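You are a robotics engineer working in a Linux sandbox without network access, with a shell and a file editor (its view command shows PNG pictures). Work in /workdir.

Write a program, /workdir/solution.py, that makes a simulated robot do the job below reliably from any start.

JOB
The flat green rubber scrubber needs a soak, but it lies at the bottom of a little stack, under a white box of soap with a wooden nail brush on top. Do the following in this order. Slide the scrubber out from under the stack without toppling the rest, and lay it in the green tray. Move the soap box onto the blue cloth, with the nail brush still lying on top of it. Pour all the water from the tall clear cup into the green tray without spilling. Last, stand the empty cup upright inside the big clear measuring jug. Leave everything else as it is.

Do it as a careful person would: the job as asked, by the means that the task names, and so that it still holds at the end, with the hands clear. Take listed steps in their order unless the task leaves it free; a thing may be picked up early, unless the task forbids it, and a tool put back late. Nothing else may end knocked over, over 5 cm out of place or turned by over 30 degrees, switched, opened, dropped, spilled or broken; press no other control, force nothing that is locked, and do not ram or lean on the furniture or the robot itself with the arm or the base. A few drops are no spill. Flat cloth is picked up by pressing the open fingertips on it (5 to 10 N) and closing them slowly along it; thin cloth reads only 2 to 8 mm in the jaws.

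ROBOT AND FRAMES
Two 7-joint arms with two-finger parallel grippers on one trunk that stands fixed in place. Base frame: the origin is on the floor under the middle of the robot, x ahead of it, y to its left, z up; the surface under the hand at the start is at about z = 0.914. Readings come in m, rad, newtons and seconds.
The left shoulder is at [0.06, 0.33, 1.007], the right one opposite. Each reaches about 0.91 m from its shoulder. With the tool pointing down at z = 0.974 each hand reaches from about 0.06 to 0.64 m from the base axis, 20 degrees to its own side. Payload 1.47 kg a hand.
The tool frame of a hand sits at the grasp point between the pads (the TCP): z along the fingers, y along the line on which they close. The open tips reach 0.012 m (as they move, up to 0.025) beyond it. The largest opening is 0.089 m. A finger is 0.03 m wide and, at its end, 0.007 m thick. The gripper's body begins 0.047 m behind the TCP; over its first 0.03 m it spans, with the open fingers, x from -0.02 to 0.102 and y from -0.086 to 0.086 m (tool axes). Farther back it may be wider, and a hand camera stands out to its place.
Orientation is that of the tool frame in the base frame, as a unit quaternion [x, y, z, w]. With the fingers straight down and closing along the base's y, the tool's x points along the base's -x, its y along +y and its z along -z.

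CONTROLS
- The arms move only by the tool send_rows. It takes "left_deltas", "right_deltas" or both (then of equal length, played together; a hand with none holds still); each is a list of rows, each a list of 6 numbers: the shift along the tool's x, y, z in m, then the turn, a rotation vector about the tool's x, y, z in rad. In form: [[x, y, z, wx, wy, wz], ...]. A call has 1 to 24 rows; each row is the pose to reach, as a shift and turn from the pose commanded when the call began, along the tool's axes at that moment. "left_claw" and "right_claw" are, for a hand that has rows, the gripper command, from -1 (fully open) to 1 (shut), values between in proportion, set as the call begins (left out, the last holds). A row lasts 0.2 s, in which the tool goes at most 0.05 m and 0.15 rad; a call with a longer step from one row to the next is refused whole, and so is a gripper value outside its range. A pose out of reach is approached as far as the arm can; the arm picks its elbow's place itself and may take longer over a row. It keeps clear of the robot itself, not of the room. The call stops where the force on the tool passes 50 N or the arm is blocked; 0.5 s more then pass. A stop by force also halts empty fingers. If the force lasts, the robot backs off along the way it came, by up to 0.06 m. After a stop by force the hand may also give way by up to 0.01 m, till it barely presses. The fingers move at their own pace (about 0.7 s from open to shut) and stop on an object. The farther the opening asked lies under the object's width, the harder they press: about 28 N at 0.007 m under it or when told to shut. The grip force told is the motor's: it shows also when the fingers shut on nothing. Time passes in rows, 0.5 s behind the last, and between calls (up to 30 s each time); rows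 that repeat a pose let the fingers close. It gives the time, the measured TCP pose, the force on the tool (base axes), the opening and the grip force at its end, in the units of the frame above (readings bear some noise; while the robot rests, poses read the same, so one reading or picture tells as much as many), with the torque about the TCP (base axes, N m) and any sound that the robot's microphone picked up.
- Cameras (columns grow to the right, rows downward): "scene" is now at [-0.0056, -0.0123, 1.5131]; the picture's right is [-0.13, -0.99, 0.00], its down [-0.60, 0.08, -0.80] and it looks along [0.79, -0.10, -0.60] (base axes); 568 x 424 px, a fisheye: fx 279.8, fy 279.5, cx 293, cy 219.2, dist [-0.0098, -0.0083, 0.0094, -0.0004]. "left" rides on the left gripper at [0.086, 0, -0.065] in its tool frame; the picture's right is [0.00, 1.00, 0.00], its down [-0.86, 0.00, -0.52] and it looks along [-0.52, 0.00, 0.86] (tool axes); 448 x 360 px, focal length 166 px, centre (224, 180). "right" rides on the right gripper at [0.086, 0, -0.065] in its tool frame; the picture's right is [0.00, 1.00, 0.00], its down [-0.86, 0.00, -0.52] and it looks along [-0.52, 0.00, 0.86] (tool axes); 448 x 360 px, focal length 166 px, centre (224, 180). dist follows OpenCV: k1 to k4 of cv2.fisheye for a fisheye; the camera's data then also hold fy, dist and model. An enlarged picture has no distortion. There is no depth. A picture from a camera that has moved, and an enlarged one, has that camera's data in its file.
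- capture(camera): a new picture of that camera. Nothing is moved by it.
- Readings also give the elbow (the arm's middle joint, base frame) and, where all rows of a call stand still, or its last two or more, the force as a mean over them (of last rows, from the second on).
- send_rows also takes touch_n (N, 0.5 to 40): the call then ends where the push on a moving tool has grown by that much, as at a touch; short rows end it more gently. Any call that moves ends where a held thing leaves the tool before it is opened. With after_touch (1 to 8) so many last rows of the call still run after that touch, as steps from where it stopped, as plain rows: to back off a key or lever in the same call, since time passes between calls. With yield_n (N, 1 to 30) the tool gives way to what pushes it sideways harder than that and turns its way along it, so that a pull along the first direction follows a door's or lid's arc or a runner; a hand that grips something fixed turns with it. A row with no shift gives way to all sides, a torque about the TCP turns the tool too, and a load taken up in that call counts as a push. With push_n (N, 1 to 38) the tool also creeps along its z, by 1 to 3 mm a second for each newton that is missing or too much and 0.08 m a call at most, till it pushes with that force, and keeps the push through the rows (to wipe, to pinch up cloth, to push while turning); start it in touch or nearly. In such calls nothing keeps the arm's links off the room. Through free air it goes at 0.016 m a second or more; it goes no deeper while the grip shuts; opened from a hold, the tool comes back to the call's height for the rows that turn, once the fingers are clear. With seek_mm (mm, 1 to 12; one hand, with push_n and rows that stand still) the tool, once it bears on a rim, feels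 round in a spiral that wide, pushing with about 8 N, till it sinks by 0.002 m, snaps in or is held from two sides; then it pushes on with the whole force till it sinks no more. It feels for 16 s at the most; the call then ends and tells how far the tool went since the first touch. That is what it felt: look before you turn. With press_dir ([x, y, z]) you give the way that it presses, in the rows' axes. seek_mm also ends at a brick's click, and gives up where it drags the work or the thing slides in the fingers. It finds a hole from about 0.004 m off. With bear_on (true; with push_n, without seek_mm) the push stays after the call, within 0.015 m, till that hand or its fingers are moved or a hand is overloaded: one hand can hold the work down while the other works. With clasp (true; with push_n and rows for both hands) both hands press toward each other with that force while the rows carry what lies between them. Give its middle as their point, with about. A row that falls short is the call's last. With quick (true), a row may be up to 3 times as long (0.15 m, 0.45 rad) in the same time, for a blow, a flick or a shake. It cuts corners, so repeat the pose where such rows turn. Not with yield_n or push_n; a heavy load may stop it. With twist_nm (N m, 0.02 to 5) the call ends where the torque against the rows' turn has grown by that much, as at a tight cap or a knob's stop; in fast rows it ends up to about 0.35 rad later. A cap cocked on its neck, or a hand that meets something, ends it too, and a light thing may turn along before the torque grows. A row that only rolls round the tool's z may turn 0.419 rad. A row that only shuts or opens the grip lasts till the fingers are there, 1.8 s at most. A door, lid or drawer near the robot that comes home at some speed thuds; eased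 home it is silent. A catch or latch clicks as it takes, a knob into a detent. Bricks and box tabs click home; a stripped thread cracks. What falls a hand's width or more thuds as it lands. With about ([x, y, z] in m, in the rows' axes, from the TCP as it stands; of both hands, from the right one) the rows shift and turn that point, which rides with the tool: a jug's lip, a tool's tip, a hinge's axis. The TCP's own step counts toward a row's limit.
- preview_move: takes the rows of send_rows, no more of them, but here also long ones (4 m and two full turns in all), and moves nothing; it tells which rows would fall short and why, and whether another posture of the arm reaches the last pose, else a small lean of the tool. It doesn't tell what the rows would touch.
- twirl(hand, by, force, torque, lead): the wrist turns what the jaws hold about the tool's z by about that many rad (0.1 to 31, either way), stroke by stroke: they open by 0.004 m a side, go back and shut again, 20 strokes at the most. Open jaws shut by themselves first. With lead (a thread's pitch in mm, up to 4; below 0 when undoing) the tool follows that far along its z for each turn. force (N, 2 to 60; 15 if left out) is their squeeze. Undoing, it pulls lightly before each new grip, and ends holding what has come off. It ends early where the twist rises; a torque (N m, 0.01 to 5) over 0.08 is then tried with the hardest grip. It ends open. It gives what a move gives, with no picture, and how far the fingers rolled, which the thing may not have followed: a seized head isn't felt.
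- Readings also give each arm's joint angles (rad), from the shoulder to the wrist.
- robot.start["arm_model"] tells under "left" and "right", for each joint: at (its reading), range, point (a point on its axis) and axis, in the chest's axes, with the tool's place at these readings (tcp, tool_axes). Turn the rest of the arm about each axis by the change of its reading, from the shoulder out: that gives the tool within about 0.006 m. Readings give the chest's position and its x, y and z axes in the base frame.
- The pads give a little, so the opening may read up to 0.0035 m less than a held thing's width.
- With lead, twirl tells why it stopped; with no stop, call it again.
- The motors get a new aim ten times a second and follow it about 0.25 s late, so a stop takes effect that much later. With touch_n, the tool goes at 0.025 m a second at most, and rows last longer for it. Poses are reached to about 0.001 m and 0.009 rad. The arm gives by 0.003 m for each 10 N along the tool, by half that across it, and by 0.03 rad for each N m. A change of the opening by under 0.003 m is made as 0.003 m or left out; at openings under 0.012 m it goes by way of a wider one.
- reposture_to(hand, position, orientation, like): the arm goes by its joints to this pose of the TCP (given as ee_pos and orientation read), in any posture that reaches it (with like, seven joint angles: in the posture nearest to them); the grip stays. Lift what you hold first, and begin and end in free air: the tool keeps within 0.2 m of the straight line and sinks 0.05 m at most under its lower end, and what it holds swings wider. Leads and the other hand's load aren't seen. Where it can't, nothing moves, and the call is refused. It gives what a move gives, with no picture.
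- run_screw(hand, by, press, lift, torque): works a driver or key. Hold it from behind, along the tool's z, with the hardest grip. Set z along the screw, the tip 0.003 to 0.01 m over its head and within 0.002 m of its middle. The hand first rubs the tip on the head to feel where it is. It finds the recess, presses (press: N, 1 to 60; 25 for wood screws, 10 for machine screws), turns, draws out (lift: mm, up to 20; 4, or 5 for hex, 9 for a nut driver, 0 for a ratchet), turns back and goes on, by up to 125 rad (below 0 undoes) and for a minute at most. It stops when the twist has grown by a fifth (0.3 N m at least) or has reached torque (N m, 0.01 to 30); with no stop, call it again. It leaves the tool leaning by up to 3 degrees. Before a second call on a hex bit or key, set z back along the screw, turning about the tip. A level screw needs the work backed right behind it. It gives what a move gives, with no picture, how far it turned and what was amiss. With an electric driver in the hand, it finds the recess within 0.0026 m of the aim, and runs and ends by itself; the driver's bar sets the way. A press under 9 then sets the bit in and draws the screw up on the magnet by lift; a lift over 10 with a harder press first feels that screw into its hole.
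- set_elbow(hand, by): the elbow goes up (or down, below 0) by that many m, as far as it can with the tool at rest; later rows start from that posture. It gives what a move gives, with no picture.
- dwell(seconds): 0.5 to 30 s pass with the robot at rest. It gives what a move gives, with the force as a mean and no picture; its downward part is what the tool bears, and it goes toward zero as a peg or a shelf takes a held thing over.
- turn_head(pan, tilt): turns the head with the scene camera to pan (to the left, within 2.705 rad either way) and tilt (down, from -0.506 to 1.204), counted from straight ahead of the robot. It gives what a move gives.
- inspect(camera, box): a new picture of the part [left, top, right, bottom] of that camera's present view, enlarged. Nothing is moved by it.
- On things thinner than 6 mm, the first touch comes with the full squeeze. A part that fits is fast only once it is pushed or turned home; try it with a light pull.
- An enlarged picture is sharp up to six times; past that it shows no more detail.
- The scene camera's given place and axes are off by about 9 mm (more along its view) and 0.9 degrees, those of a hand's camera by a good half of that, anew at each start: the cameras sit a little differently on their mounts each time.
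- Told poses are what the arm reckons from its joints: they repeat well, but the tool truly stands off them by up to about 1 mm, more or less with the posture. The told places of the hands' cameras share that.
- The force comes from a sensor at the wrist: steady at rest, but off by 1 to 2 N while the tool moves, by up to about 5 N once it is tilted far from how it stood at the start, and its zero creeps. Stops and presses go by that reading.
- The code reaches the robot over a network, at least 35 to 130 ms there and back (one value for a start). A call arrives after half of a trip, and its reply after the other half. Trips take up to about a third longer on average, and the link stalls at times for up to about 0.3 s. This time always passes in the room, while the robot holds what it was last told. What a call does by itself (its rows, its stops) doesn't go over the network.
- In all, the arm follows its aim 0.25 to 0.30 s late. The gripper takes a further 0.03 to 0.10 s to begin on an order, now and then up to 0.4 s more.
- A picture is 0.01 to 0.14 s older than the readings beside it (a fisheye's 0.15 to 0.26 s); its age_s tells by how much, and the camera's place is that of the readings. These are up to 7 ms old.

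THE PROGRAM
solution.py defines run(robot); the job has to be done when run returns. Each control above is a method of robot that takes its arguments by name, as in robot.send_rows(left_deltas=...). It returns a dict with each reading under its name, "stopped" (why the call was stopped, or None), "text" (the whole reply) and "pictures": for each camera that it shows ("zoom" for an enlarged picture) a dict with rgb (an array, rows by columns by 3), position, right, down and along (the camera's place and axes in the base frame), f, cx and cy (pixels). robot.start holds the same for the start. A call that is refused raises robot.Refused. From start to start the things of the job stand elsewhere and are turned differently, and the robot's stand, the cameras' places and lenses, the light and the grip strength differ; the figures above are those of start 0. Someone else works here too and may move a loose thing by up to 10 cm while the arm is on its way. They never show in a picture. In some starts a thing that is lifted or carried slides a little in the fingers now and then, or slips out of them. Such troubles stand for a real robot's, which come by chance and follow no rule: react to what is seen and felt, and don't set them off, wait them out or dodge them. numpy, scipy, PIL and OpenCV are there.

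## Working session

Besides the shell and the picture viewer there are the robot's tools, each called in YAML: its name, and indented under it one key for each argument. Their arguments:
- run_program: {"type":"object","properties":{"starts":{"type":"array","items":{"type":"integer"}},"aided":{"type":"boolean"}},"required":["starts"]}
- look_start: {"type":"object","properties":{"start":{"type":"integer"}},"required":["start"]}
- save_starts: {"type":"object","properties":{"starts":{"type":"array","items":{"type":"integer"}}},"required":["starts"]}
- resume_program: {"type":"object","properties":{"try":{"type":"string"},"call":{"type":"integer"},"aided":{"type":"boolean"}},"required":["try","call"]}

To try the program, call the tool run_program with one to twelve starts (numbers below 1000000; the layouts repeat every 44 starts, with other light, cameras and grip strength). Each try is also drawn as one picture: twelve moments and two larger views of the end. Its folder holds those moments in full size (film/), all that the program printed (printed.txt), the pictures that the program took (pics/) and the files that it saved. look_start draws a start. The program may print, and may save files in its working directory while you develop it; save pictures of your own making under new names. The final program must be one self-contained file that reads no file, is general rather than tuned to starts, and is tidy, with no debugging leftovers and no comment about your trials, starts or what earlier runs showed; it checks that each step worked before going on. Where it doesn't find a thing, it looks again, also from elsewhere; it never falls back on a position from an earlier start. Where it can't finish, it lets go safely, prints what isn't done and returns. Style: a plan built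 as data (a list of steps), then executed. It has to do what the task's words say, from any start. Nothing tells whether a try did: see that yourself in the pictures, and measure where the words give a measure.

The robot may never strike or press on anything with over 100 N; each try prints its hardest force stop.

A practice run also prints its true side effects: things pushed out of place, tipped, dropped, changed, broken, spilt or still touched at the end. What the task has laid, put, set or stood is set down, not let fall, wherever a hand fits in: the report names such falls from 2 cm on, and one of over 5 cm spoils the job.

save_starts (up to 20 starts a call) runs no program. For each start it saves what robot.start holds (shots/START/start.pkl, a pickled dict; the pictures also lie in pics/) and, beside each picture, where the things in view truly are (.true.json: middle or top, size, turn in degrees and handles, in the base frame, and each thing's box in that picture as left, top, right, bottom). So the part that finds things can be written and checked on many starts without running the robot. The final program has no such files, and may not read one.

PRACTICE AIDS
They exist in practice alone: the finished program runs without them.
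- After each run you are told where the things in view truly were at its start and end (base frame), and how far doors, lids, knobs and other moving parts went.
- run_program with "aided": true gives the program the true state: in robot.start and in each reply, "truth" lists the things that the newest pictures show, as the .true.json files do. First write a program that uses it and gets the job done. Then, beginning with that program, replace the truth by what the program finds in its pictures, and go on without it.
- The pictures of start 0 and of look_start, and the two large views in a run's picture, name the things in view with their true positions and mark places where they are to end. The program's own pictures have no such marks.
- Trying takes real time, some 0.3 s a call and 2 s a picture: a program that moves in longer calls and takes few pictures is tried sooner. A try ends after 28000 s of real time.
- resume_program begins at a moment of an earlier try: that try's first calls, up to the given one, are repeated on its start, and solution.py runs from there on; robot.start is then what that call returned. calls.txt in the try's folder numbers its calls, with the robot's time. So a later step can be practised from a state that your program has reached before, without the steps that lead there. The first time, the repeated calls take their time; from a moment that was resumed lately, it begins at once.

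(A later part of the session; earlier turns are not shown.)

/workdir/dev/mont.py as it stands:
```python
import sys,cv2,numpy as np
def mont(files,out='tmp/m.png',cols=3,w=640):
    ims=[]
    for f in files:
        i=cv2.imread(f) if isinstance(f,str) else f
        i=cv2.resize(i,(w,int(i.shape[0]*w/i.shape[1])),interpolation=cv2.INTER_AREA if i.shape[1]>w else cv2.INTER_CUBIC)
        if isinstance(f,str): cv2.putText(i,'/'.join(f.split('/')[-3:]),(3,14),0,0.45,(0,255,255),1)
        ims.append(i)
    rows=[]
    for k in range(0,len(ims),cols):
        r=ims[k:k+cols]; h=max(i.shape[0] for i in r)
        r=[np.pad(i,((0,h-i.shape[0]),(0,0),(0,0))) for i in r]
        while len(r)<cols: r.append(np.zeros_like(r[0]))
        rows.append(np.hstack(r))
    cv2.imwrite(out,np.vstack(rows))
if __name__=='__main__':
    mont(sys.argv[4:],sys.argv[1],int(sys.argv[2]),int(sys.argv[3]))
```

```bash
cd /workdir; cat dev/base.py; echo ------; cat dev/x6.py; echo -----; cat dev/data.py dev/fake.py
```

```text
import numpy as np, cv2, pickle, time
from scipy.spatial.transform import Rotation as Rot
def unit(v):
    v=np.asarray(v,float); return v/np.linalg.norm(v)
def frame(z,x):
    z=unit(z); x=np.asarray(x,float); x=unit(x-z*(x@z)); return np.column_stack([x,np.cross(z,x),z])
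def tool(heading,pitch,cam_up=True):
    h=np.radians(heading); p=np.radians(pitch)
    f=np.array([np.cos(h),np.sin(h),0.]); u=np.array([0,0,1.])
    z=f*np.cos(p)-u*np.sin(p); x=f*np.sin(p)+u*np.cos(p)
    return frame(z,x if cam_up else -x)
class Bot:
    def __init__(s,robot):
        s.r=robot; s.last=robot.start; s.cmd={}; s.n=0; s.log=[]
        for h in ('left','right'): s.sync(h)
    def pose(s,h): return np.array(s.last[h+'_ee_pos']),Rot.from_quat(s.last[h+'_orientation']).as_matrix()
    def sync(s,h): s.cmd[h]=s.pose(h)
    def took(s,r):
        s.last={**s.last,**r}; s.log.append({k:v for k,v in r.items() if k!='pictures'}); return r
    def rows(s,h,p,R,step=0.04,turn=0.12):
        p0,R0=s.cmd[h]; d=R0.T@(np.asarray(p)-p0); w=Rot.from_matrix(R0.T@R).as_rotvec()
        n=int(max(1,np.ceil(np.linalg.norm(d)/step),np.ceil(np.linalg.norm(w)/turn)))
        return [(p0+R0@d*(i/n),R0@Rot.from_rotvec(w*i/n).as_matrix()) for i in range(1,n+1)]
    def play(s,h,poses,**k):
        for i in range(0,len(poses),24):
            p0,R0=s.cmd[h]; part=poses[i:i+24]
            rows=[list(map(float,np.r_[R0.T@(p-p0),Rot.from_matrix(R0.T@R).as_rotvec()])) for p,R in part]
            r=s.took(s.r.send_rows(**{h+'_deltas':rows},**k))
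            s.cmd[h]=part[-1]
            if r['stopped']:
                print('STOP',r['stopped']); s.sync(h); break
        e=np.array(r[h+'_ee_pos'])-poses[-1][0]
        print(h,'t',r['time'],'at',r[h+'_ee_pos'],'err',np.round(e*1000,1),'F',r[h+'_force'],'w',r[h+'_grip_width'],r[h+'_grip_force'],'q',r[h+'_joint angles'])
        if np.linalg.norm(e)>0.01: s.sync(h)
        return r
    def move(s,h,p,R=None,step=0.04,turn=0.12,**k):
        return s.play(h,s.rows(h,p,s.cmd[h][1] if R is None else R,step,turn),**k)
    def grip(s,h,w):
        return s.play(h,[s.cmd[h]],**{h+'_claw':float(np.clip(1-2*w/0.089,-1,1))})
    def repost(s,h,p,R,like=None):
        k={} if like is None else {'like':[float(v) for v in like]}
        r=s.took(s.r.reposture_to(hand=h,position=[float(v) for v in p],orientation=[float(v) for v in Rot.from_matrix(R).as_quat()],**k))
        s.sync(h); print('repost',h,r['stopped'],r['time'],r[h+'_ee_pos'],r[h+'_joint angles']); return r
    def keep(s,name,pic,r):
        pickle.dump({'pic':pic,'r':{k:v for k,v in s.last.items() if k!='pictures'}},open(f'{name}.pkl','wb'))
        cv2.imwrite(f'{name}.png',np.asarray(pic['rgb'])[...,::-1]); return pic
    def shot(s,cam,name):
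        r=s.took(s.r.capture(camera=cam)); return s.keep(name,r['pictures'][cam],r)
    def zoom(s,cam,box,name):
        r=s.took(s.r.inspect(camera=cam,box=[int(round(v)) for v in box])); return s.keep(name,r['pictures']['zoom'],r)
    def cam_px(s,h,P):
        p,R=s.pose(h); c=p+R@[0.086,0,-0.065]; d=R.T@(np.asarray(P)-c)
        z=d@[-0.519,0,0.855]; return np.array([224+166.4*d[1]/z,180+166.4*(d@[-0.855,0,-0.519])/z]),z
    def zoom_at(s,h,P,half,name):
        c,z=s.cam_px(h,P); k=166.4*half/z
        b=[max(0,c[0]-k),max(0,c[1]-k*.8),min(448,c[0]+k),min(360,c[1]+k*.8)]
        return s.zoom(h,b,name)
def truth(r,name,key='centre'):
    t=r['truth']
    if isinstance(t,dict): t=t.get('things',t)
    for x in t:
        if x['name']==name and key in x: return x
def ik(arm,p,R,seed):
    q=np.array([seed],float)
    p0,R0=arm.pose(q); w=Rot.from_matrix(R0[0].T@R).as_rotvec()
    for t in np.linspace(0,1,30)[1:]:
        q,e=arm.track(q,(p0[0]+(np.asarray(p)-p0[0])*t)[None],(R0[0]@Rot.from_rotvec(w*t).as_matrix())[None])
    return q[0],e[0]
def rz(a): return Rot.from_rotvec([0,0,a]).as_matrix()
def show(b,*names):
    r=b.took(b.r.capture(camera='scene'))
    for n in names:
        t=truth(r,n); print('   truth',n,t and (t['centre'],t.get('yaw'),t.get('tilt')))
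------
TOP=0.914
def cup_pose(R_grip,heading_change,roll,lip,height):
    """tool pose with the cup rolled about the tool z and its lowest lip point at lip"""
    R=rz(heading_change)@R_grip@rz(roll); axis=R@(R_grip.T@[0,0,1.])
    side=rz(heading_change)@R_grip@[0,np.sign(roll) or 1,0]
    low=unit(-np.array([0,0,1.])+axis*axis[2]+1e-3*side)
    return np.asarray(lip)-low*0.037-axis*(0.145-height),R,np.degrees(np.arccos(axis[2]))
def run(robot):
    b=Bot(robot); st=robot.start
    arms={h:Arm(st['arm_model'][h],np.array(st['chest position'])) for h in('left','right')}
    b.took(robot.turn_head(pan=0.2,tilt=0.85))
    cup=np.array([0.511,0.435,TOP]); tray=np.array([0.452,0.092,TOP]); jug=np.array([0.486,-0.468,TOP]); H=0.085
    R=tool(-20,25); g=cup+[0,0,H]-R[:,2]*0.008
    b.move('left',g-R[:,2]*0.09+[0,0,0.12],R); b.shot('left','a0'); b.move('left',g-R[:,2]*0.09,R); b.shot('left','a1'); b.move('left',g,R,step=0.02); b.shot('left','a2')
    b.grip('left',0.05); print(robot.dwell(seconds=1)['left_force']); b.shot('left','a3')
    b.move('left',g+[0,0,0.06],step=0.01); print(robot.dwell(seconds=2)['left_force'])
    dh=np.radians(-45)
    def at(roll,lipz):
        p,Rr,t=cup_pose(R,dh,np.radians(roll),tray+[0,0,lipz],H); return (p-Rr[:,2]*0.008,Rr),t
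    (p,Rr),t=at(0.1,0.2); b.move('left',p,Rr,step=0.02); print(robot.dwell(seconds=2)['left_force']); b.shot('left','a4')
    zs=lambda r:np.interp(r,[0,50,80,100,150],[0.2,0.15,0.105,0.085,0.075])
    prev=0
    for end in (55,70,80,90,100,120,140):
        b.play('left',[at(r,zs(r))[0] for r in np.arange(prev,end+0.1,2.5 if end>55 else 5)[1:]]); prev=end; print('roll',end,'tilt',at(end,0)[1], b.last['text'][-300:] if end==80 else '')
        b.zoom('scene',[220,130,400,310],'p%d'%end); b.shot('left','q%d'%end)
    robot.dwell(seconds=2)
    b.play('left',[at(r,zs(r))[0] for r in np.arange(140,0,-7)[1:]]+[at(0.1,0.2)[0]]); print(robot.dwell(seconds=2)['left_force']); b.shot('left','a5'); b.zoom('scene',[220,130,400,310],'a6')
    spot=np.array([0.45,-0.1,TOP]); Rs=rz(np.radians(-30))@R; g2=spot+[0,0,H]-Rs[:,2]*0.008
    b.move('left',g2+[0,0,0.06],Rs); b.move('left',g2+[0,0,0.008]); b.move('left',g2-[0,0,0.006],step=0.002,touch_n=3); b.grip('left',0.089)
    b.move('left',g2-Rs[:,2]*0.09,step=0.02); b.shot('left','a7'); b.zoom_at('left',spot+[0,0,0.07],0.12,'a7z'); b.move('left',g2-Rs[:,2]*0.09+[0,0,0.15]); b.move('left',[0.45,0.3,1.22],tool(0,60))
    Rt=tool(0,90); b.move('right',spot+[-0.05,0,0.25],tool(0,70)); b.zoom_at('right',spot+[0,0,0.1],0.09,'b0z'); b.move('right',spot+[0,0,0.2],Rt); b.zoom_at('right',spot+[0,0,0.1],0.09,'b1z'); b.shot('right','b1')
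    b.move('right',spot+[0,0,0.135],step=0.005,touch_n=3); b.grip('right',0.06); b.shot('right','b2')
    b.move('right',spot+[0,0,0.31],step=0.02); b.move('right',jug+[0,0,0.31]); b.shot('right','b3'); b.move('right',jug+[0,0,0.17],step=0.02); b.shot('right','b4')
    b.move('right',jug+[0,0,0.13],step=0.003,touch_n=3); b.grip('right',0.083); b.shot('right','b5'); b.move('right',jug+[0,0,0.25],step=0.02); b.shot('right','b6');  b.zoom_at('right',jug+[0,0,0.1],0.11,'b6z')
-----
import pickle,glob,time,sys,os
def load_parts(*parts):
    src=''.join(open(f'/workdir/dev/{p}.py').read()+'\n\n' for p in parts); exec(compile(src,'parts','exec'),globals())
STARTS=[0,1,2,3,4,8,9,13,14,16,17,18]
_st=pickle.load(open('/workdir/shots/0/start.pkl','rb'))
def getview(run,name,mounts=None):
    d=pickle.load(open(f'/workdir/runs/{run}/{name}.pkl','rb'))
    cam='scene' if name[0]=='g' else ('left' if name.startswith('left') else 'right')
    v=View(cam,d['pic'],np.zeros(6) if mounts is None else mounts[cam]); r=d['r']
    for h in HANDS:
        a=Arm(_st['arm_model'][h],np.array(_st['chest position'])); c,rad=a.balls(np.array([r[h+'_joint angles']]),r[h+'_grip_width'])
        if h==cam: v.hide(c[0,:42],rad[:42])
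        else: v.hide(c[0],rad+0.01)
    return v
def gettruth(s):
    T=pickle.load(open(f'/workdir/runs/009_start{s}/truth.pkl','rb')); o={}
    for t in T:
        k={'silicone scrubber':'scrubber','soap box':'box','nail brush':'brush','peg tray':'tray','face cloth':'cloth','tall plastic cup':'cup','jug':'jug'}.get(t['name'])
        if k: o[k]=np.array([*t.get('centre',t.get('top'))[:2],t.get('yaw',0)])
    return o
exec(open('solution.py').read())
class Fake:
    def __init__(s,st,q):
        s.arms={h:Arm(st['arm_model'][h],np.array(st['chest position'])) for h in('left','right')}; s.q={h:np.array(q[h]) for h in q}; s.start={**st,**s.read()}
    def read(s):
        r={'stopped':None,'time':0,'text':'','pictures':{k:{'rgb':np.zeros((4,4,3),np.uint8)} for k in('left','right','scene','zoom')}}
        for h in s.q:
            p,R=s.arms[h].pose(s.q[h][None]); r.update({h+'_ee_pos':list(map(float,p[0].round(4))),h+'_orientation':Rot.from_matrix(R[0]).as_quat(),h+'_force':0,h+'_grip_width':0,h+'_grip_force':0,h+'_joint angles':list(map(float,s.q[h].round(2)))})
        return r
    def send_rows(s,**k):
        for h in s.q:
            if h+'_deltas' in k:
                p,R=s.arms[h].pose(s.q[h][None]); low=9
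                for row in k[h+'_deltas']:
                    q,e=s.arms[h].track(s.q[h][None],p+R[0]@row[:3],R@Rot.from_rotvec(row[3:]).as_matrix(),4); s.q[h]=q[0]
                    c,r=s.arms[h].balls(q,0.07); low=min(low,(c[0,:,2]-r)[c[0,:,0]>0.25].min()-0.914)
                print('low %.3f'%low,end=' ')
        return s.read()
    def __getattr__(s,n): return lambda **k:s.read()
Bot.keep=lambda *a:None
st=pickle.load(open('shots/0/start.pkl','rb'))
run(Fake(st,{'left':[0.01,-0.621,0.059,2.065,0.0,1.176,0.066],'right':[0.031,-0.621,0.044,2.063,-0.01,1.176,0.075]}))
```

```bash
cd /workdir; cat dev/x7.py; echo ----; cat dev/x5.py; cat dev/summ.py; ls runs/008_start0 runs/008_start0/film; cat shots/0/pics/*scene*.true.json | head -c 3000
```

```text
TOP=0.914
def cam_pose(c,R): return np.asarray(c)-R@[0.086,0,-0.065],R
def run(robot):
    b=Bot(robot); st=robot.start
    arms={h:Arm(st['arm_model'][h],np.array(st['chest position'])) for h in('left','right')}
    for c in('left','right','scene'): b.keep('s_'+c,st['pictures'][c],st)
    for h,s in(('left',1),('right',-1)):
        q,e=ik(arms[h],[0.45,s*0.3,1.22],tool(0,60),[0,-0.62,0,2.07,0,1.18,0]); b.repost(h,[0.45,s*0.3,1.22],tool(0,60),q)
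    b.took(robot.turn_head(pan=0,tilt=0.85))
    b.shot('scene','g'); T=list(b.last['truth'])
    for i,box in enumerate(([70,130,230,290],[213,130,373,290],[356,130,516,290])): b.zoom('scene',box,'gz%d'%i)
    pickle.dump(T,open('truth.pkl','wb'))
    find=lambda n:np.array([t for t in T if n in t['name'] and 'centre' in t][0]['centre'])
    for h,s,name in(('left',1,'cup'),('right',-1,'jug')):
        try: P=find(name)
        except Exception: P=np.array([0.5,s*0.4,0.98])
        b.shot(h,h+'0'); b.zoom_at(h,P,0.12,h+'0z')
        for i,(c,head,pitch) in enumerate((((0.53,0.45,1.27),40,60),((0.53,0.12,1.27),-40,60)),1):
            b.move(h,*cam_pose([c[0],s*c[1],c[2]],tool(s*head,pitch))); b.shot(h,h+str(i))
            if i==1: b.zoom_at(h,P,0.12,h+'1z')
            else: b.zoom_at(h,find('soap'),0.09,h+'2z')
        P[1]=np.clip(P[1],-0.6,0.65)
        b.move(h,*cam_pose([max(P[0]-0.13,0.3),P[1],1.25],tool(0,45))); b.zoom_at(h,P,0.12,h+'3z')
        b.move(h,*cam_pose([P[0]+0.03,P[1],1.25],tool(0,60))); b.zoom_at(h,P,0.12,h+'4z')
        b.move(h,[0.45,s*0.3,1.22],tool(0,60))
----
def run(robot):
    b=Bot(robot); S='silicone scrubber'
    def where():
        r=b.took(robot.capture(camera='right')); t=truth(r,S); print('     >>',t and (t['centre'],t['yaw'],t['tilt'])); return np.array(t['centre']),np.radians(t['yaw']+90)
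    b.move('right',[0.42,-0.15,1.1],tool(0,80)); b.move('right',[0.45,-0.15,1.05],tool(90,90)); b.move('right',[0.45,-0.15,1.05],tool(180,90))
    b.grip('right',0.0); c,a=where()
    R=tool(180,90)
    for F in (3,7):
        p=c+rz(a)@[-0.02,-0.02,0]; p[2]=0.928+0.025
        b.move('right',p+[0,0,0.006],R); r=b.move('right',p-[0,0,0.004],R,step=0.002,touch_n=2); b.sync('right')
        b.play('right',[b.cmd['right']]*6,push_n=F); 
        for k in range(3):
            b.move('right',b.cmd['right'][0]+[-0.005,0,0],step=0.001,push_n=F)
        b.move('right',b.cmd['right'][0]+[0,0,0.03]); b.sync('right'); b.move('right',b.cmd['right'][0]+[-0.03,0,0.03]); c,a=where()
    b.grip('right',0.089)
    for front in (-0.020,-0.028,-0.033,-0.037):
        print('front',front)
        Rg=rz(a)@R; p=c+rz(a)@[0.009+front-0.015,0.001,0]; p[2]=0.914+0.002+0.017
        b.move('right',p+[0,0,0.03],Rg); b.move('right',p,Rg,step=0.005,touch_n=4); b.grip('right',0.05); b.play('right',[b.cmd['right']]*3); where()
        b.move('right',b.cmd['right'][0]+rz(a)@[-0.01,0,0],step=0.002); where()
        b.grip('right',0.089); b.move('right',b.cmd['right'][0]+[0,0,0.05]); c,a=where()
import json,glob,pickle,os,sys,numpy as np
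for s in sorted(int(x) for x in os.listdir('shots')):
    if not os.path.exists(f'shots/{s}/start.pkl'): continue
    th={}
    for c in ['scene','left','right']:
        for t in json.load(open(f'shots/{s}/pics/000_{c}.true.json'))['things']:
            th[(t['name'],tuple(t.get('centre',t.get('top'))))]=t
    st=pickle.load(open(f'shots/{s}/start.pkl','rb'))
    print('--',s,st['left_ee_pos'],st['right_ee_pos'],st['head pan, tilt'],st['chest position'])
    for k,t in sorted(th.items()):
        print('   ',k[0],'C' if 'centre' in t else 'T',k[1],t.get('size',''),t.get('yaw',''),t.get('foot_top_z',''),t.get('handles',''), t.get('corners','') if 'cloth' in k[0] else '')
runs/008_start0:
a0.pkl
a0.png
a1.pkl
a1.png
a2.pkl
a2.png
a3.pkl
a3.png
a4.pkl
a4.png
a5.pkl
a5.png
a6.pkl
a6.png
a7.pkl
a7.png
a7z.pkl
a7z.png
b0z.pkl
b0z.png
b1.pkl
b1.png
b1z.pkl
b1z.png
b2.pkl
b2.png
b3.pkl
b3.png
b4.pkl
b4.png
b5.pkl
b5.png
b6.pkl
b6.png
b6z.pkl
b6z.png
calls.txt
film
film.png
p100.pkl
p100.png
p120.pkl
p120.png
p140.pkl
p140.png
p55.pkl
p55.png
p70.pkl
p70.png
p80.pkl
p80.png
p90.pkl
p90.png
pics
printed.txt
q100.pkl
q100.png
q120.pkl
q120.png
q140.pkl
q140.png
q55.pkl
q55.png
q70.pkl
q70.png
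q80.pkl
q80.png
q90.pkl
q90.png
solution.py

runs/008_start0/film:
00_16s.png
01_28s.png
02_33s.png
03_45s.png
04_54s.png
05_65s.png
06_72s.png
07_85s.png
08_91s.png
09_101s.png
10_107s.png
11_117s.png
{"time_s": 0.0, "things": [{"name": "silicone scrubber", "centre": [0.5, -0.149, 0.921], "size": [0.079, 0.095, 0.014], "yaw": -90.0, "tilt": 0, "foot_top_z": [0.914, 0.928], "box": [306, 276, 333, 287]}, {"name": "peg tray", "top": [0.452, 0.092, 0.918], "size": [0.194, 0.144], "yaw": 169.0}, {"name": "soap box", "centre": [0.509, -0.155, 0.944], "size": [0.092, 0.062, 0.034], "yaw": -90.0, "tilt": 0, "foot_top_z": [0.927, 0.961], "box": [302, 258, 340, 279]}, {"name": "face cloth", "centre": [0.731, 0.078, 0.917], "corners": [[0.858, -0.054, 0.916], [0.862, 0.209, 0.919], [0.596, 0.216, 0.918], [0.593, -0.046, 0.917]], "top_z": 0.919, "own_corners": [[0.596, 0.216, 0.918], [0.593, -0.046, 0.917], [0.858, -0.054, 0.916], [0.862, 0.209, 0.919]], "lies_open": 1.0, "box": [193, 205, 279, 262]}, {"name": "tall plastic cup", "centre": [0.511, 0.435, 0.987], "size": [0.074, 0.072, 0.145], "yaw": 37.0, "tilt": 0, "foot_top_z": [0.914, 1.059], "box": [93, 241, 132, 291]}, {"name": "peg tray", "centre": [0.452, 0.092, 0.934], "size": [0.2, 0.15, 0.04], "yaw": 169.0, "tilt": 0, "foot_top_z": [0.914, 0.954], "box": [190, 257, 266, 331]}, {"name": "jug", "top": [0.486, -0.468, 0.918], "size": [0.072, 0.072], "yaw": -70.0}, {"name": "nail brush", "centre": [0.509, -0.155, 0.978], "size": [0.095, 0.036, 0.034], "yaw": -90.0, "tilt": 0, "foot_top_z": [0.961, 0.995], "box": [303, 246, 340, 265]}, {"name": "striped sport socks", "centre": [0.66, -0.15, 0.941], "corners": [[0.7, -0.173, 0.936], [0.671, -0.109, 0.945], [0.625, -0.126, 0.945], [0.644, -0.193, 0.936]], "top_z": 0.971, "box":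 [296, 218, 324, 243]}, {"name": "striped sport socks", "centre": [0.65, -0.27, 0.941], "corners": [[0.688, -0.252, 0.945], [0.646, -0.228, 0.945], [0.607, -0.285, 0.936], [0.658, -0.315, 0.936]], "top_z": 0.971, "box": [332, 219, 360, 241]}, {"name": "measuring jug", "centre": [0.491, -0.482, 0.986], "size": [0.173, 0.12, 0.145], "yaw": -70.0, "tilt": 0, "foot_top_z": [0.914, 1.059], "handles": [[0.519, -0.557, 0.994]], "box": [403, 215, 452, 277]}]}
```

View /workdir/start0/pics/000_scene.png

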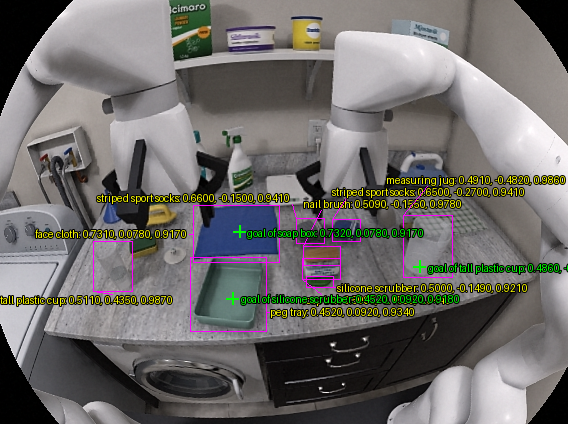

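```bash
cd /workdir; for r in 004 005 006 007; do echo "== $r"; ls runs/${r}_start0 | tr '\n' ' '; echo; done; cat dev/x3.py; echo; cat dev/x4.py; cut -c1-200 runs/006_start0/printed.txt | head -60; cat runs/008_start0/calls.txt | head -20
```

```text
== 004
a.pkl a.png a_left.pkl a_left.png b.pkl b.png b_right.pkl b_right.png c.pkl c.png calls.txt d.pkl d.png d_z.pkl d_z.png film film.png pics printed.txt solution.py 
== 005
calls.txt film film.png pics printed.txt solution.py 
== 006
a.pkl a.png b.pkl b.png c.pkl c.png calls.txt d.pkl d.png e.pkl e.png f.pkl f.png film film.png pics printed.txt solution.py 
== 007
calls.txt film film.png pics printed.txt solution.py 
def run(robot):
    b=Bot(robot); S=('silicone scrubber','soap box','nail brush')
    p0,R0=b.cmd['right']; dn=list(map(float,R0.T@[0,0,-1]))
    for lift,F in ((0,6),(0,15),(0.002,6),(0,15)):
        print('== lift',lift,'F',F)
        if lift: b.move('left',b.cmd['left'][0]+[0,0,lift])
        b.move('right',p0,R0); r=b.play('right',[b.cmd['right']]*8,push_n=F,press_dir=dn); b.sync('right')
        for k in range(2):
            p,R1=b.cmd['right']
            r=b.move('right',p+[-0.003,0,0],R1,step=0.001,push_n=F,press_dir=dn); b.sync('right')
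            print('leftF',r['left_force'])
        r=b.took(robot.capture(camera='left')); t=truth(r,S[0]); print(t)
        b.move('right',b.cmd['right'][0]+[0,0,0.008]); 
        if t: p0=p0*[0,1,1]+[0.4523+t['centre'][0]-0.501,0,0]
        b.move('right',p0+[0,0,0.006],R0)

def run(robot):
    b=Bot(robot); S=('silicone scrubber','soap box','nail brush')
    p,R=b.cmd['left']
    b.move('left',p+[0,0,0.02],step=0.01); print(robot.dwell(seconds=1)['left_force'])
    b.move('left',p+[0,0,0.09],step=0.02); b.shot('left','a')
    Rn=rz(np.radians(70))@R; off=rz(np.radians(70))@(p-[0.510,-0.155,0.927])
    b.move('left',np.array([0.73,0.078,1.017])+off,Rn,step=0.02,turn=0.08); b.shot('left','b')
    b.move('left',np.array([0.73,0.078,0.93])+off,Rn,step=0.02)
    b.move('left',np.array([0.73,0.078,0.91])+off,Rn,step=0.002,touch_n=3); b.grip('left',0.089); b.shot('left','c')
    b.move('left',b.cmd['left'][0]-Rn[:,2]*0.1,step=0.02); b.shot('left','d'); print(truth(b.last,S[1]),truth(b.last,S[2]))
    b.move('left',[0.45,0.3,1.22],tool(0,60))
    Rr=tool(0,58.7); b.move('right',np.array([0.5,-0.149,1.13])-Rr@[0.086,0,-0.065],Rr)
    b.zoom_at('right',[0.5,-0.149,0.928],0.075,'e')
    b.move('right',np.array([0.35,-0.149,1.08])-tool(0,35)@[0.086,0,-0.065],tool(0,35))
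    b.zoom_at('right',[0.5,-0.149,0.928],0.075,'f')
left t 19.0 at [0.5095, -0.1282, 0.9781] err [-0.5  0.6 -0.4] F [-0.4, -1.0, -2.1] w 0.0612 27.6 q [0.579, 0.328, 0.112, 1.752, 0.644, 0.759, -1.299]
[-0.5, -0.7, -2.2]
left t 22.0 at [0.5101, -0.1274, 1.0479] err [ 0.1  1.4 -0.6] F [-0.8, -0.7, -2.4] w 0.0612 28.1 q [0.572, 0.274, 0.101, 1.637, 0.574, 0.908, -1.189]
left t 26.2 at [0.705, 0.0877, 1.0475] err [-0.4  0.7 -1. ] F [-0.4, 0.0, -2.5] w 0.0612 27.6 q [0.658, 0.328, -0.34, 1.662, 0.187, 0.562, -0.103]
left t 28.1 at [0.7058, 0.0877, 0.9602] err [ 0.4  0.7 -1.3] F [-0.7, -0.2, -2.4] w 0.0612 27.6 q [0.616, 0.417, -0.278, 1.789, 0.257, 0.346, -0.161]
STOP stopped in row 6 (left hand): the force on the tool changed by as much as was asked; the commanded pose now lies on the row's line, as far along as the tool got
left t 29.9 at [0.7056, 0.0877, 0.9544] err [ 0.2  0.7 12.9] F [-1.1, -0.2, -0.3] w 0.0612 27.7 q [0.613, 0.424, -0.271, 1.798, 0.26, 0.328, -0.164]
left t 31.1 at [0.7055, 0.0877, 0.9545] err [-0.1  0.   0.1] F [-0.6, -0.4, -0.8] w 0.0887 0.0 q [0.613, 0.422, -0.271, 1.798, 0.26, 0.328, -0.164]
left t 33.1 at [0.6512, 0.1069, 1.0359] err [-0.6 -0.3 -0.5] F [-0.6, 0.0, -1.1] w 0.0887 0.1 q [0.702, 0.138, -0.353, 1.943, 0.089, 0.456, -0.042]
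{'name': 'soap box', 'centre': [0.73, 0.079, 0.936], 'size': [0.092, 0.062, 0.034], 'yaw': -20.0, 'tilt': 0, 'foot_top_z': [0.919, 0.953]} {'name': 'nail brush', 'centre': [0.73, 0.078, 0.97], 'size':
left t 35.7 at [0.4503, 0.3008, 1.2211] err [0.3 0.8 1.1] F [-1.0, 0.3, -0.3] w 0.0887 0.1 q [0.541, -0.654, -0.26, 2.054, -0.321, 1.22, 0.323]
right t 37.7 at [0.4604, -0.1489, 1.0287] err [ 0.1  0.1 -1.1] F [-0.9, 0.6, -0.2] w 0.0887 0.1 q [0.028, -0.511, 0.445, 2.498, -0.045, 0.623, 0.506]
right t 40.4 at [0.3541, -0.1495, 0.9717] err [ 0.2 -0.5 -0.6] F [-1.8, 1.7, -0.4] w 0.0887 0.1 q [0.744, -0.862, 0.063, 2.991, -1.225, 0.625, 1.709]
1 3.6 s reposture_to
2 7.3 s reposture_to
3 8.6 s turn_head
4 12.0 s send_rows
5 13.2 s send_rows
6 16.3 s send_rows
7 16.4 s inspect
8 17.7 s send_rows
9 19.0 s send_rows
10 20.6 s dwell
11 22.0 s send_rows
12 22.1 s capture
13 26.1 s send_rows
14 26.2 s capture
15 27.9 s send_rows
16 30.0 s send_rows
17 31.0 s send_rows
18 31.1 s capture
19 33.0 s send_rows
20 33.0 s capture
```

```bash
cd /workdir; cut -c1-210 runs/008_start0/printed.txt | head -70; python3 dev/mont.py tmp/m.png 4 400 runs/008_start0/film/*.png
```

```text
left t 38.7 at [0.4269, 0.4645, 1.1617] err [-0.6 -0.9  1.3] F [-1.4, -1.8, -1.0] w 0.0887 0.1 q [0.562, -1.372, -0.881, 2.588, -0.548, 0.63, -0.36]
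left t 40.1 at [0.426, 0.4658, 1.0417] err [-1.5  0.4  1.3] F [-1.2, -1.1, -1.4] w 0.0887 0.1 q [0.456, -1.386, -1.216, 2.82, -0.733, 0.414, -0.497]
left t 41.9 at [0.5031, 0.4391, 1.0032] err [-1.1  1.6  0.8] F [-1.2, -0.7, -1.5] w 0.0887 0.1 q [0.81, -0.998, -1.417, 2.735, -0.784, -0.024, -0.405]
left t 43.2 at [0.5031, 0.4384, 1.0036] err [-1.1  0.9  1.2] F [-1.5, -1.4, -1.1] w 0.0676 27.8 q [0.81, -0.997, -1.417, 2.737, -0.782, -0.028, -0.405]
[-1.5, -1.2, -0.9]
left t 47.1 at [0.5031, 0.4386, 1.0636] err [-1.1  1.1  1.2] F [-1.3, -1.1, -2.7] w 0.0676 27.7 q [0.747, -1.072, -1.208, 2.674, -0.712, 0.157, -0.339]
[-1.3, -1.2, -2.7]
left t 53.8 at [0.4829, 0.1144, 1.0567] err [ 0.3  0.2 -0.7] F [-1.5, -1.3, -2.8] w 0.0676 27.9 q [1.573, -1.108, -1.281, 2.595, -0.663, 0.211, -0.456]
[-1.7, -1.4, -2.9]
left t 59.3 at [0.5174, 0.1148, 1.0489] err [ 0.5  1.  -0.1] F [-1.2, -1.3, -2.8] w 0.0676 28.3 q [1.726, -1.267, -1.388, 2.449, -1.0, 0.333, -1.218]
roll 55 tilt 49.478124275848955 
left t 61.4 at [0.5193, 0.1101, 1.0422] err [ 0.8  1.1 -0.5] F [-1.0, -1.4, -3.3] w 0.0676 27.6 q [1.758, -1.307, -1.41, 2.435, -1.084, 0.351, -1.433]
roll 70 tilt 62.64260875919548 
left t 63.1 at [0.518, 0.1061, 1.0373] err [ 0.6  1.  -0.8] F [-1.4, -1.5, -3.0] w 0.0676 28.1 q [1.773, -1.339, -1.424, 2.435, -1.168, 0.358, -1.552]
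roll 80 tilt 71.26208477360609 nt angles: [0.031, -0.62, 0.044, 2.063, -0.01, 1.176, 0.075]
right_elbow: [-0.0681, -0.3318, 1.276]
left joints allow a turn about the tool's z of: [1.571, -6.283]
chest position: [0.0001, -0.0001, 1.0071]
chest axes: [[1.0, 0.0, 0.0], [0.0, 1.0, 0.0], [0.0, 0.0, 1.0]]
head pan, tilt: [0.202, 0.848]
left t 64.7 at [0.5153, 0.102, 1.0378] err [ 0.7  1.  -0.3] F [-1.3, -1.7, -3.1] w 0.0676 28.3 q [1.785, -1.358, -1.417, 2.433, -1.204, 0.379, -1.693]
roll 90 tilt 79.71141486323748 
left t 66.4 at [0.5112, 0.0972, 1.037] err [ 1.   0.5 -0.2] F [-0.7, -1.7, -2.2] w 0.0676 27.2 q [1.792, -1.37, -1.415, 2.438, -1.25, 0.389, -1.826]
roll 100 tilt 87.93847375361214 
left t 69.0 at [0.4981, 0.0898, 1.048] err [ 0.3  0.9 -0.3] F [-0.9, -1.6, -2.0] w 0.0676 27.8 q [1.794, -1.396, -1.374, 2.459, -1.3, 0.424, -2.105]
roll 120 tilt 103.42019173650297 
left t 71.6 at [0.4829, 0.0844, 1.054] err [ 0.3  1.  -0.5] F [-1.1, -2.0, -1.6] w 0.0676 27.1 q [1.789, -1.431, -1.337, 2.489, -1.353, 0.469, -2.384]
roll 140 tilt 116.78333883548804 
left t 79.1 at [0.4833, 0.115, 1.0572] err [ 0.7  0.8 -0.2] F [-0.9, -0.9, -2.2] w 0.0676 27.3 q [1.574, -1.114, -1.283, 2.592, -0.654, 0.218, -0.475]
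[-0.8, -1.6, -1.9]
left t 83.8 at [0.4476, -0.0936, 1.0607] err [ 2.3  0.8 -1.7] F [-0.8, -1.1, -1.9] w 0.0669 28.2 q [1.548, -0.084, -0.726, 2.482, -0.038, -0.405, -0.037]
left t 85.1 at [0.4471, -0.0938, 1.0162] err [1.8 0.6 5.8] F [-3.9, 0.3, 8.6] w 0.0669 27.3 q [1.534, 0.087, -0.799, 2.508, -0.269, -0.593, 0.225]
STOP stopped in row 3 (left hand): the force on the tool changed by as much as was asked; the commanded pose now lies on the row's line, as far along as the tool got
left t 86.3 at [0.4478, -0.094, 1.0168] err [ 2.5  0.4 20.4] F [-1.5, -1.4, -0.1] w 0.0669 28.1 q [1.531, 0.08, -0.792, 2.506, -0.264, -0.583, 0.222]
left t 87.3 at [0.4464, -0.0942, 1.0158] err [-1.4 -0.2 -1. ] F [-1.3, -1.1, -1.7] w 0.0883 0.1 q [1.538, 0.075, -0.792, 2.508, -0.25, -0.571, 0.206]
left t 88.9 at [0.3919, -0.0319, 1.0404] err [-1.   0.1 -0. ] F [-1.5, -0.9, -2.1] w 0.0883 0.0 q [1.405, -0.335, -0.482, 2.773, 0.284, -0.497, -0.361]
left t 90.7 at [0.3925, -0.0332, 1.1906] err [-0.4 -1.2  0.2] F [-1.1, -1.4, -2.2] w 0.0883 0.0 q [0.745, -0.553, 0.131, 2.487, 0.489, 0.08, -0.433]
left t 93.9 at [0.4499, 0.2974, 1.2227] err [-0.1 -2.6  2.7] F [-0.6, -0.4, -0.8] w 0.0883 0.0 q [-0.061, -0.62, 0.11, 2.051, 0.038, 1.187, 0.037]
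right t 96.0 at [0.3998, -0.0994, 1.1639] err [-0.2  0.6 -0.1] F [-0.5, 0.8, 0.4] w 0.0887 0.0 q [0.087, -0.485, 0.457, 1.984, 0.033, 1.295, 0.524]
right t 97.5 at [0.4497, -0.1004, 1.1137] err [-0.3 -0.4 -0.3] F [0.0, 0.1, -0.1] w 0.0887 0.1 q [0.047, -0.086, 0.459, 1.705, 0.035, 1.513, 0.503]
right t 101.1 at [0.4504, -0.1003, 1.0491] err [ 0.4 -0.3  0.1] F [0.2, 0.3, 0.2] w 0.0887 0.0 q [0.052, -0.103, 0.456, 1.906, 0.044, 1.326, 0.497]
right t 102.1 at [0.4503, -0.1004, 1.049] err [ 0.3 -0.4  0. ] F [0.0, 0.2, 0.2] w 0.06 0.1 q [0.052, -0.103, 0.456, 1.908, 0.044, 1.326, 0.496]
right t 104.7 at [0.4496, -0.1002, 1.2239] err [-0.4 -0.2 -0.1] F [0.3, -0.4, -0.1] w 0.06 0.1 q [0.093, 0.072, 0.478, 1.21, -0.038, 1.868, 0.559]
right t 107.3 at [0.4854, -0.4679, 1.2248] err [-0.6  0.1  0.8] F [-0.3, -0.1, 0.0] w 0.06 0.0 q [-0.307, 0.044, -0.007, 1.232, 0.002, 1.862, -0.316]
right t 109.5 at [0.4861, -0.4683, 1.0844] err [ 0.1 -0.3  0.4] F [-0.1, 0.0, 0.3] w 0.06 0.1 q [-0.298, -0.106, -0.014, 1.824, -0.003, 1.421, -0.311]
right t 113.0 at [0.4862, -0.4684, 1.044] err [ 0.2 -0.4  0. ] F [0.2, 0.2, 0.1] w 0.06 0.0 q [-0.297, -0.108, -0.014, 1.939, -0.003, 1.307, -0.311]
right t 114.2 at [0.4862, -0.4683, 1.0438] err [ 0.2 -0.3 -0.2] F [0.0, 0.6, 0.0] w 0.0825 0.0 q [-0.297, -0.108, -0.014, 1.941, -0.003, 1.307, -0.311]
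right t 116.4 at [0.4856, -0.4685, 1.164] err [-0.4 -0.5 -0. ] F [0.3, 0.0, -0.3] w 0.0828 0.0 q [-0.291, -0.054, -0.021, 1.536, -0.002, 1.656, -0.312]
```

```bash
cd /workdir; cat dev/x1.py dev/x2.py; cut -c1-220 runs/004_start0/printed.txt | head -40; grep -n "def run" -A40 runs/004_start0/solution.py | cut -c1-260
```

```text
def run(robot):
    b=Bot(robot)
    print(type(robot.start['truth']), str(robot.start['truth'])[:300])
    box=np.array([0.509,-0.155,0.944]); cup=np.array([0.511,0.435,0.987]); jug=np.array([0.486,-0.468,0.986])
    D=tool(180,90)
    r=b.move('right',[0.40,-0.155,1.06],D)
    print(r['text']); print({k:(v if k!='pictures' else list(v)) for k,v in r.items() if k not in('text','truth')})
    b.shot('right','a_stack'); b.zoom_at('right',box,0.09,'a_stack_z')
    b.move('right',[0.53,-0.155,1.06],D); b.zoom_at('right',box,0.09,'b_stack_z')
    b.move('right',[0.58,-0.155,1.06],tool(180,75)); b.zoom_at('right',box,0.09,'c_stack_z')
    b.move('right',[0.5,-0.15,1.2],D)
    b.move('right',[0.45,-0.468,1.2],D); b.shot('right','d_jug'); b.zoom_at('right',jug,0.14,'d_jug_z')
    b.move('right',[0.55,-0.468,1.2],D); b.zoom_at('right',jug,0.14,'e_jug_z')
    b.move('left',[0.35,0.435,1.2],D); b.shot('left','f_cup'); b.zoom_at('left',cup,0.13,'f_cup_z')
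    b.move('left',[0.56,0.435,1.2],D); b.zoom_at('left',cup,0.10,'g_cup_z')
    b.move('left',[0.35,0.55,1.25],D); b.move('right',[0.35,-0.55,1.25],D)
    r=b.took(robot.turn_head(pan=0.0,tilt=0.8)); print(r['text'], list(r.get('pictures',{})))
    b.shot('scene','h_scene')
    b.zoom('scene',[60,150,200,260],'h_scene_cup')
    b.zoom('scene',[280,150,400,250],'h_scene_stack')
    b.zoom('scene',[380,130,520,240],'h_scene_jug')
    b.move('right',[0.38,-0.05,1.2],D)
    b.move('right',[0.40,0.0,1.15],tool(0,90+0,False))
    for w in (0.089,0.062,0.03,0.0):
        b.grip('right',w); b.zoom('scene',[200,40,390,260],'i_grip%d'%(w*1000))
    b.move('right',[0.40,0.0,1.15],tool(-90,90,True)); b.grip('right',0.062); b.zoom('scene',[200,40,390,260],'j_gripside')
    print(robot.preview_move(right_deltas=[[0,0.6,0,0,0,0]])['text'])
def run(robot):
    b=Bot(robot); st=robot.start
    arms={h:Arm(st['arm_model'][h],np.array(st['chest position'])) for h in('left','right')}
    seed=[0,-0.2,0,1.5,0,1.8,0]
    S=('silicone scrubber','soap box','nail brush')
    for h,y in (('left',0.3),('right',-0.3)):
        q,e=ik(arms[h],[0.45,y,1.22],tool(0,60),seed); b.repost(h,[0.45,y,1.22],tool(0,60),q); print(q)
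    b.took(robot.turn_head(pan=-0.25,tilt=0.85))
    RL=tool(-90,55); pL=np.array([0.509,-0.128,0.957])
    b.move('left',pL+[0,0.04,0.16],RL); b.move('left',pL-RL[:,2]*0.06,RL); b.move('left',pL,RL,step=0.02,touch_n=6)
    b.zoom('scene',[230,140,370,280],'a')
    b.grip('left',0.05); show(b,*S); b.shot('left','a_left')
    z=unit([np.tan(np.radians(35)),np.tan(np.radians(0)),-1]); R=frame(z,[0,-1,0])
    tip=np.array([0.466,-0.158,0.928]); tcp=tip-R@[0,0,0.025]+[0,0,0.004]
    b.grip('right',0.0)
    b.move('right',tcp+[-0.04,-0.05,0.15],R); b.move('right',tcp+[-0.01,0,0.02],R); b.move('right',tcp+[0,0,0.008],R)
    r=b.move('right',tcp-[0,0,0.006],R,step=0.002,touch_n=3); b.sync('right')
    b.zoom('scene',[230,140,370,280],'b'); b.shot('right','b_right')
    for k in range(4):
        p,R1=b.cmd['right']
        r=b.move('right',p+[-0.02,0,0],R1,step=0.004,push_n=5,press_dir=list(map(float,R1.T@[0,0,-1]))); b.sync('right')
        print(r['text'][:200]); print('leftF',r['left_force']); show(b,*S)
    b.zoom('scene',[230,140,370,280],'c')
    p,R1=b.cmd['right']
    b.move('right',p+[0,0,0.1]); b.move('right',[0.36,-0.2,1.1],tool(0,80)); b.shot('right','d'); b.zoom_at('right',[0.42,-0.15,0.92],0.08,'d_z')
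    show(b,*S)
repost left None 3.6 [0.45, 0.2998, 1.22] [0.01, -0.621, 0.059, 2.065, 0.0, 1.176, 0.066]
[ 0.01723999 -0.62252161  0.05430158  2.06575641 -0.00358452  1.17517063
  0.07026736]
repost right None 7.3 [0.45, -0.3002, 1.22] [0.031, -0.621, 0.044, 2.063, -0.01, 1.176, 0.075]
[ 0.0172402  -0.62295436  0.05442463  2.06629656 -0.00347061  1.17501395
  0.07052917]
left t 12.0 at [0.5099, -0.0878, 1.1183] err [0.9 0.2 1.3] F [-0.8, -0.4, -0.2] w 0.0887 0.1 q [0.548, 0.183, 0.044, 1.56, 0.553, 1.096, -1.162]
left t 13.2 at [0.5102, -0.0939, 1.0079] err [ 1.2 -0.3  1.8] F [-0.1, -0.7, -0.5] w 0.0887 0.1 q [0.546, 0.236, 0.082, 1.791, 0.646, 0.84, -1.319]
left t 16.3 at [0.5099, -0.1293, 0.958] err [ 0.9 -1.3  1. ] F [-0.5, -0.5, -1.1] w 0.0887 0.2 q [0.581, 0.354, 0.115, 1.772, 0.663, 0.721, -1.328]
left t 17.7 at [0.5098, -0.129, 0.9584] err [ 0.8 -1.   1.4] F [-1.3, -0.5, -0.3] w 0.0612 28.4 q [0.581, 0.354, 0.115, 1.772, 0.663, 0.723, -1.328]
   truth silicone scrubber ([0.501, -0.149, 0.921], -90.0, 0)
   truth soap box ([0.51, -0.155, 0.944], -90.0, 0)
   truth nail brush ([0.509, -0.155, 0.978], -90.0, 0)
right t 19.3 at [0.4499, -0.2999, 1.2202] err [-0.1  0.3  0.2] F [-1.0, 0.6, -0.2] w 0.0 23.1 q [0.031, -0.621, 0.044, 2.063, -0.01, 1.176, 0.075]
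right t 22.9 at [0.4121, -0.208, 1.1016] err [ 0.4  0.  -0.9] F [-1.0, 0.9, -0.2] w 0.0 22.6 q [-0.281, -0.962, 0.531, 2.534, 0.414, 0.887, 1.59]
right t 24.3 at [0.4416, -0.1582, 0.9719] err [-0.1 -0.2 -0.6] F [-1.3, 1.0, -0.3] w 0.0 22.8 q [-0.332, -0.716, 0.895, 2.697, 0.529, 0.435, 1.724]
right t 25.1 at [0.4525, -0.1587, 0.9598] err [ 0.8 -0.7 -0.7] F [-1.1, 0.7, -0.3] w 0.0 22.7 q [-0.379, -0.649, 0.939, 2.69, 0.52, 0.367, 1.723]
STOP stopped in row 8 (right hand): the force on the tool changed by as much as was asked; the commanded pose now lies on the row's line, as far along as the tool got
right t 27.2 at [0.4523, -0.1583, 0.95] err [ 0.6 -0.3  3.5] F [-1.3, 0.6, 0.7] w 0.0 22.1 q [-0.387, -0.625, 0.965, 2.705, 0.525, 0.326, 1.73]
right t 29.4 at [0.4323, -0.159, 0.9442] err [ 0.  -0.7 -5.8] F [-1.1, 0.9, -0.2] w 0.0 22.4 q [-0.312, -0.684, 0.942, 2.763, 0.559, 0.34, 1.738]
time: 29.4
left_ee_pos: [0.5098, -0.129, 0.9584]
left_orientation: [0.675, -0.674, 0.213, 0.211]
left_force: [-1.7, -0.2, -0.2]
left_ft_torque: [-0.02, -0.07, 0.05]
left_grip_width: 0.0612
left_grip_f
leftF [-1.7, -0.2, -0.2]
   truth silicone scrubber ([0.501, -0.149, 0.921], -90.0, 0)
   truth soap box ([0.51, -0.155, 0.944], -90.0, 0)
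   truth nail brush ([0.509, -0.155, 0.978], -90.0, 0)
right t 31.3 at [0.4135, -0.158, 0.9364] err [ 1.2  1.  -7.8] F [2.3, 1.2, 5.5] w 0.0 22.9 q [-0.241, -0.738, 0.942, 2.822, 0.593, 0.333, 1.763]
time: 31.3
left_ee_pos: [0.5099, -0.129, 0.9584]
left_orientation: [0.675, -0.674, 0.213, 0.211]
left_force: [-1.4, -0.8, 0.1]
left_ft_torque: [0.0, -0.07, 0.04]
left_grip_width: 0.0612
left_grip_forc
leftF [-1.4, -0.8, 0.1]
160:def run(robot):
161-    b=Bot(robot); st=robot.start
162-    arms={h:Arm(st['arm_model'][h],np.array(st['chest position'])) for h in('left','right')}
163-    seed=[0,-0.2,0,1.5,0,1.8,0]
164-    S=('silicone scrubber','soap box','nail brush')
165-    for h,y in (('left',0.3),('right',-0.3)):
166-        q,e=ik(arms[h],[0.45,y,1.22],tool(0,60),seed); b.repost(h,[0.45,y,1.22],tool(0,60),q); print(q)
167-    b.took(robot.turn_head(pan=-0.25,tilt=0.85))
168-    RL=tool(-90,55); pL=np.array([0.509,-0.128,0.957])
169-    b.move('left',pL+[0,0.04,0.16],RL); b.move('left',pL-RL[:,2]*0.06,RL); b.move('left',pL,RL,step=0.02,touch_n=6)
170-    b.zoom('scene',[230,140,370,280],'a')
171-    b.grip('left',0.05); show(b,*S); b.shot('left','a_left')
172-    z=unit([np.tan(np.radians(35)),np.tan(np.radians(0)),-1]); R=frame(z,[0,-1,0])
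173-    tip=np.array([0.466,-0.158,0.928]); tcp=tip-R@[0,0,0.025]+[0,0,0.004]
174-    b.grip('right',0.0)
175-    b.move('right',tcp+[-0.04,-0.05,0.15],R); b.move('right',tcp+[-0.01,0,0.02],R); b.move('right',tcp+[0,0,0.008],R)
176-    r=b.move('right',tcp-[0,0,0.006],R,step=0.002,touch_n=3); b.sync('right')
177-    b.zoom('scene',[230,140,370,280],'b'); b.shot('right','b_right')
178-    for k in range(4):
179-        p,R1=b.cmd['right']
180-        r=b.move('right',p+[-0.02,0,0],R1,step=0.004,push_n=5,press_dir=list(map(float,R1.T@[0,0,-1]))); b.sync('right')
181-        print(r['text'][:200]); print('leftF',r['left_force']); show(b,*S)
182-    b.zoom('scene',[230,140,370,280],'c')
183-    p,R1=b.cmd['right']
184-    b.move('right',p+[0,0,0.1]); b.move('right',[0.36,-0.2,1.1],tool(0,80)); b.shot('right','d'); b.zoom_at('right',[0.42,-0.15,0.92],0.08,'d_z')
185-    show(b,*S)
```

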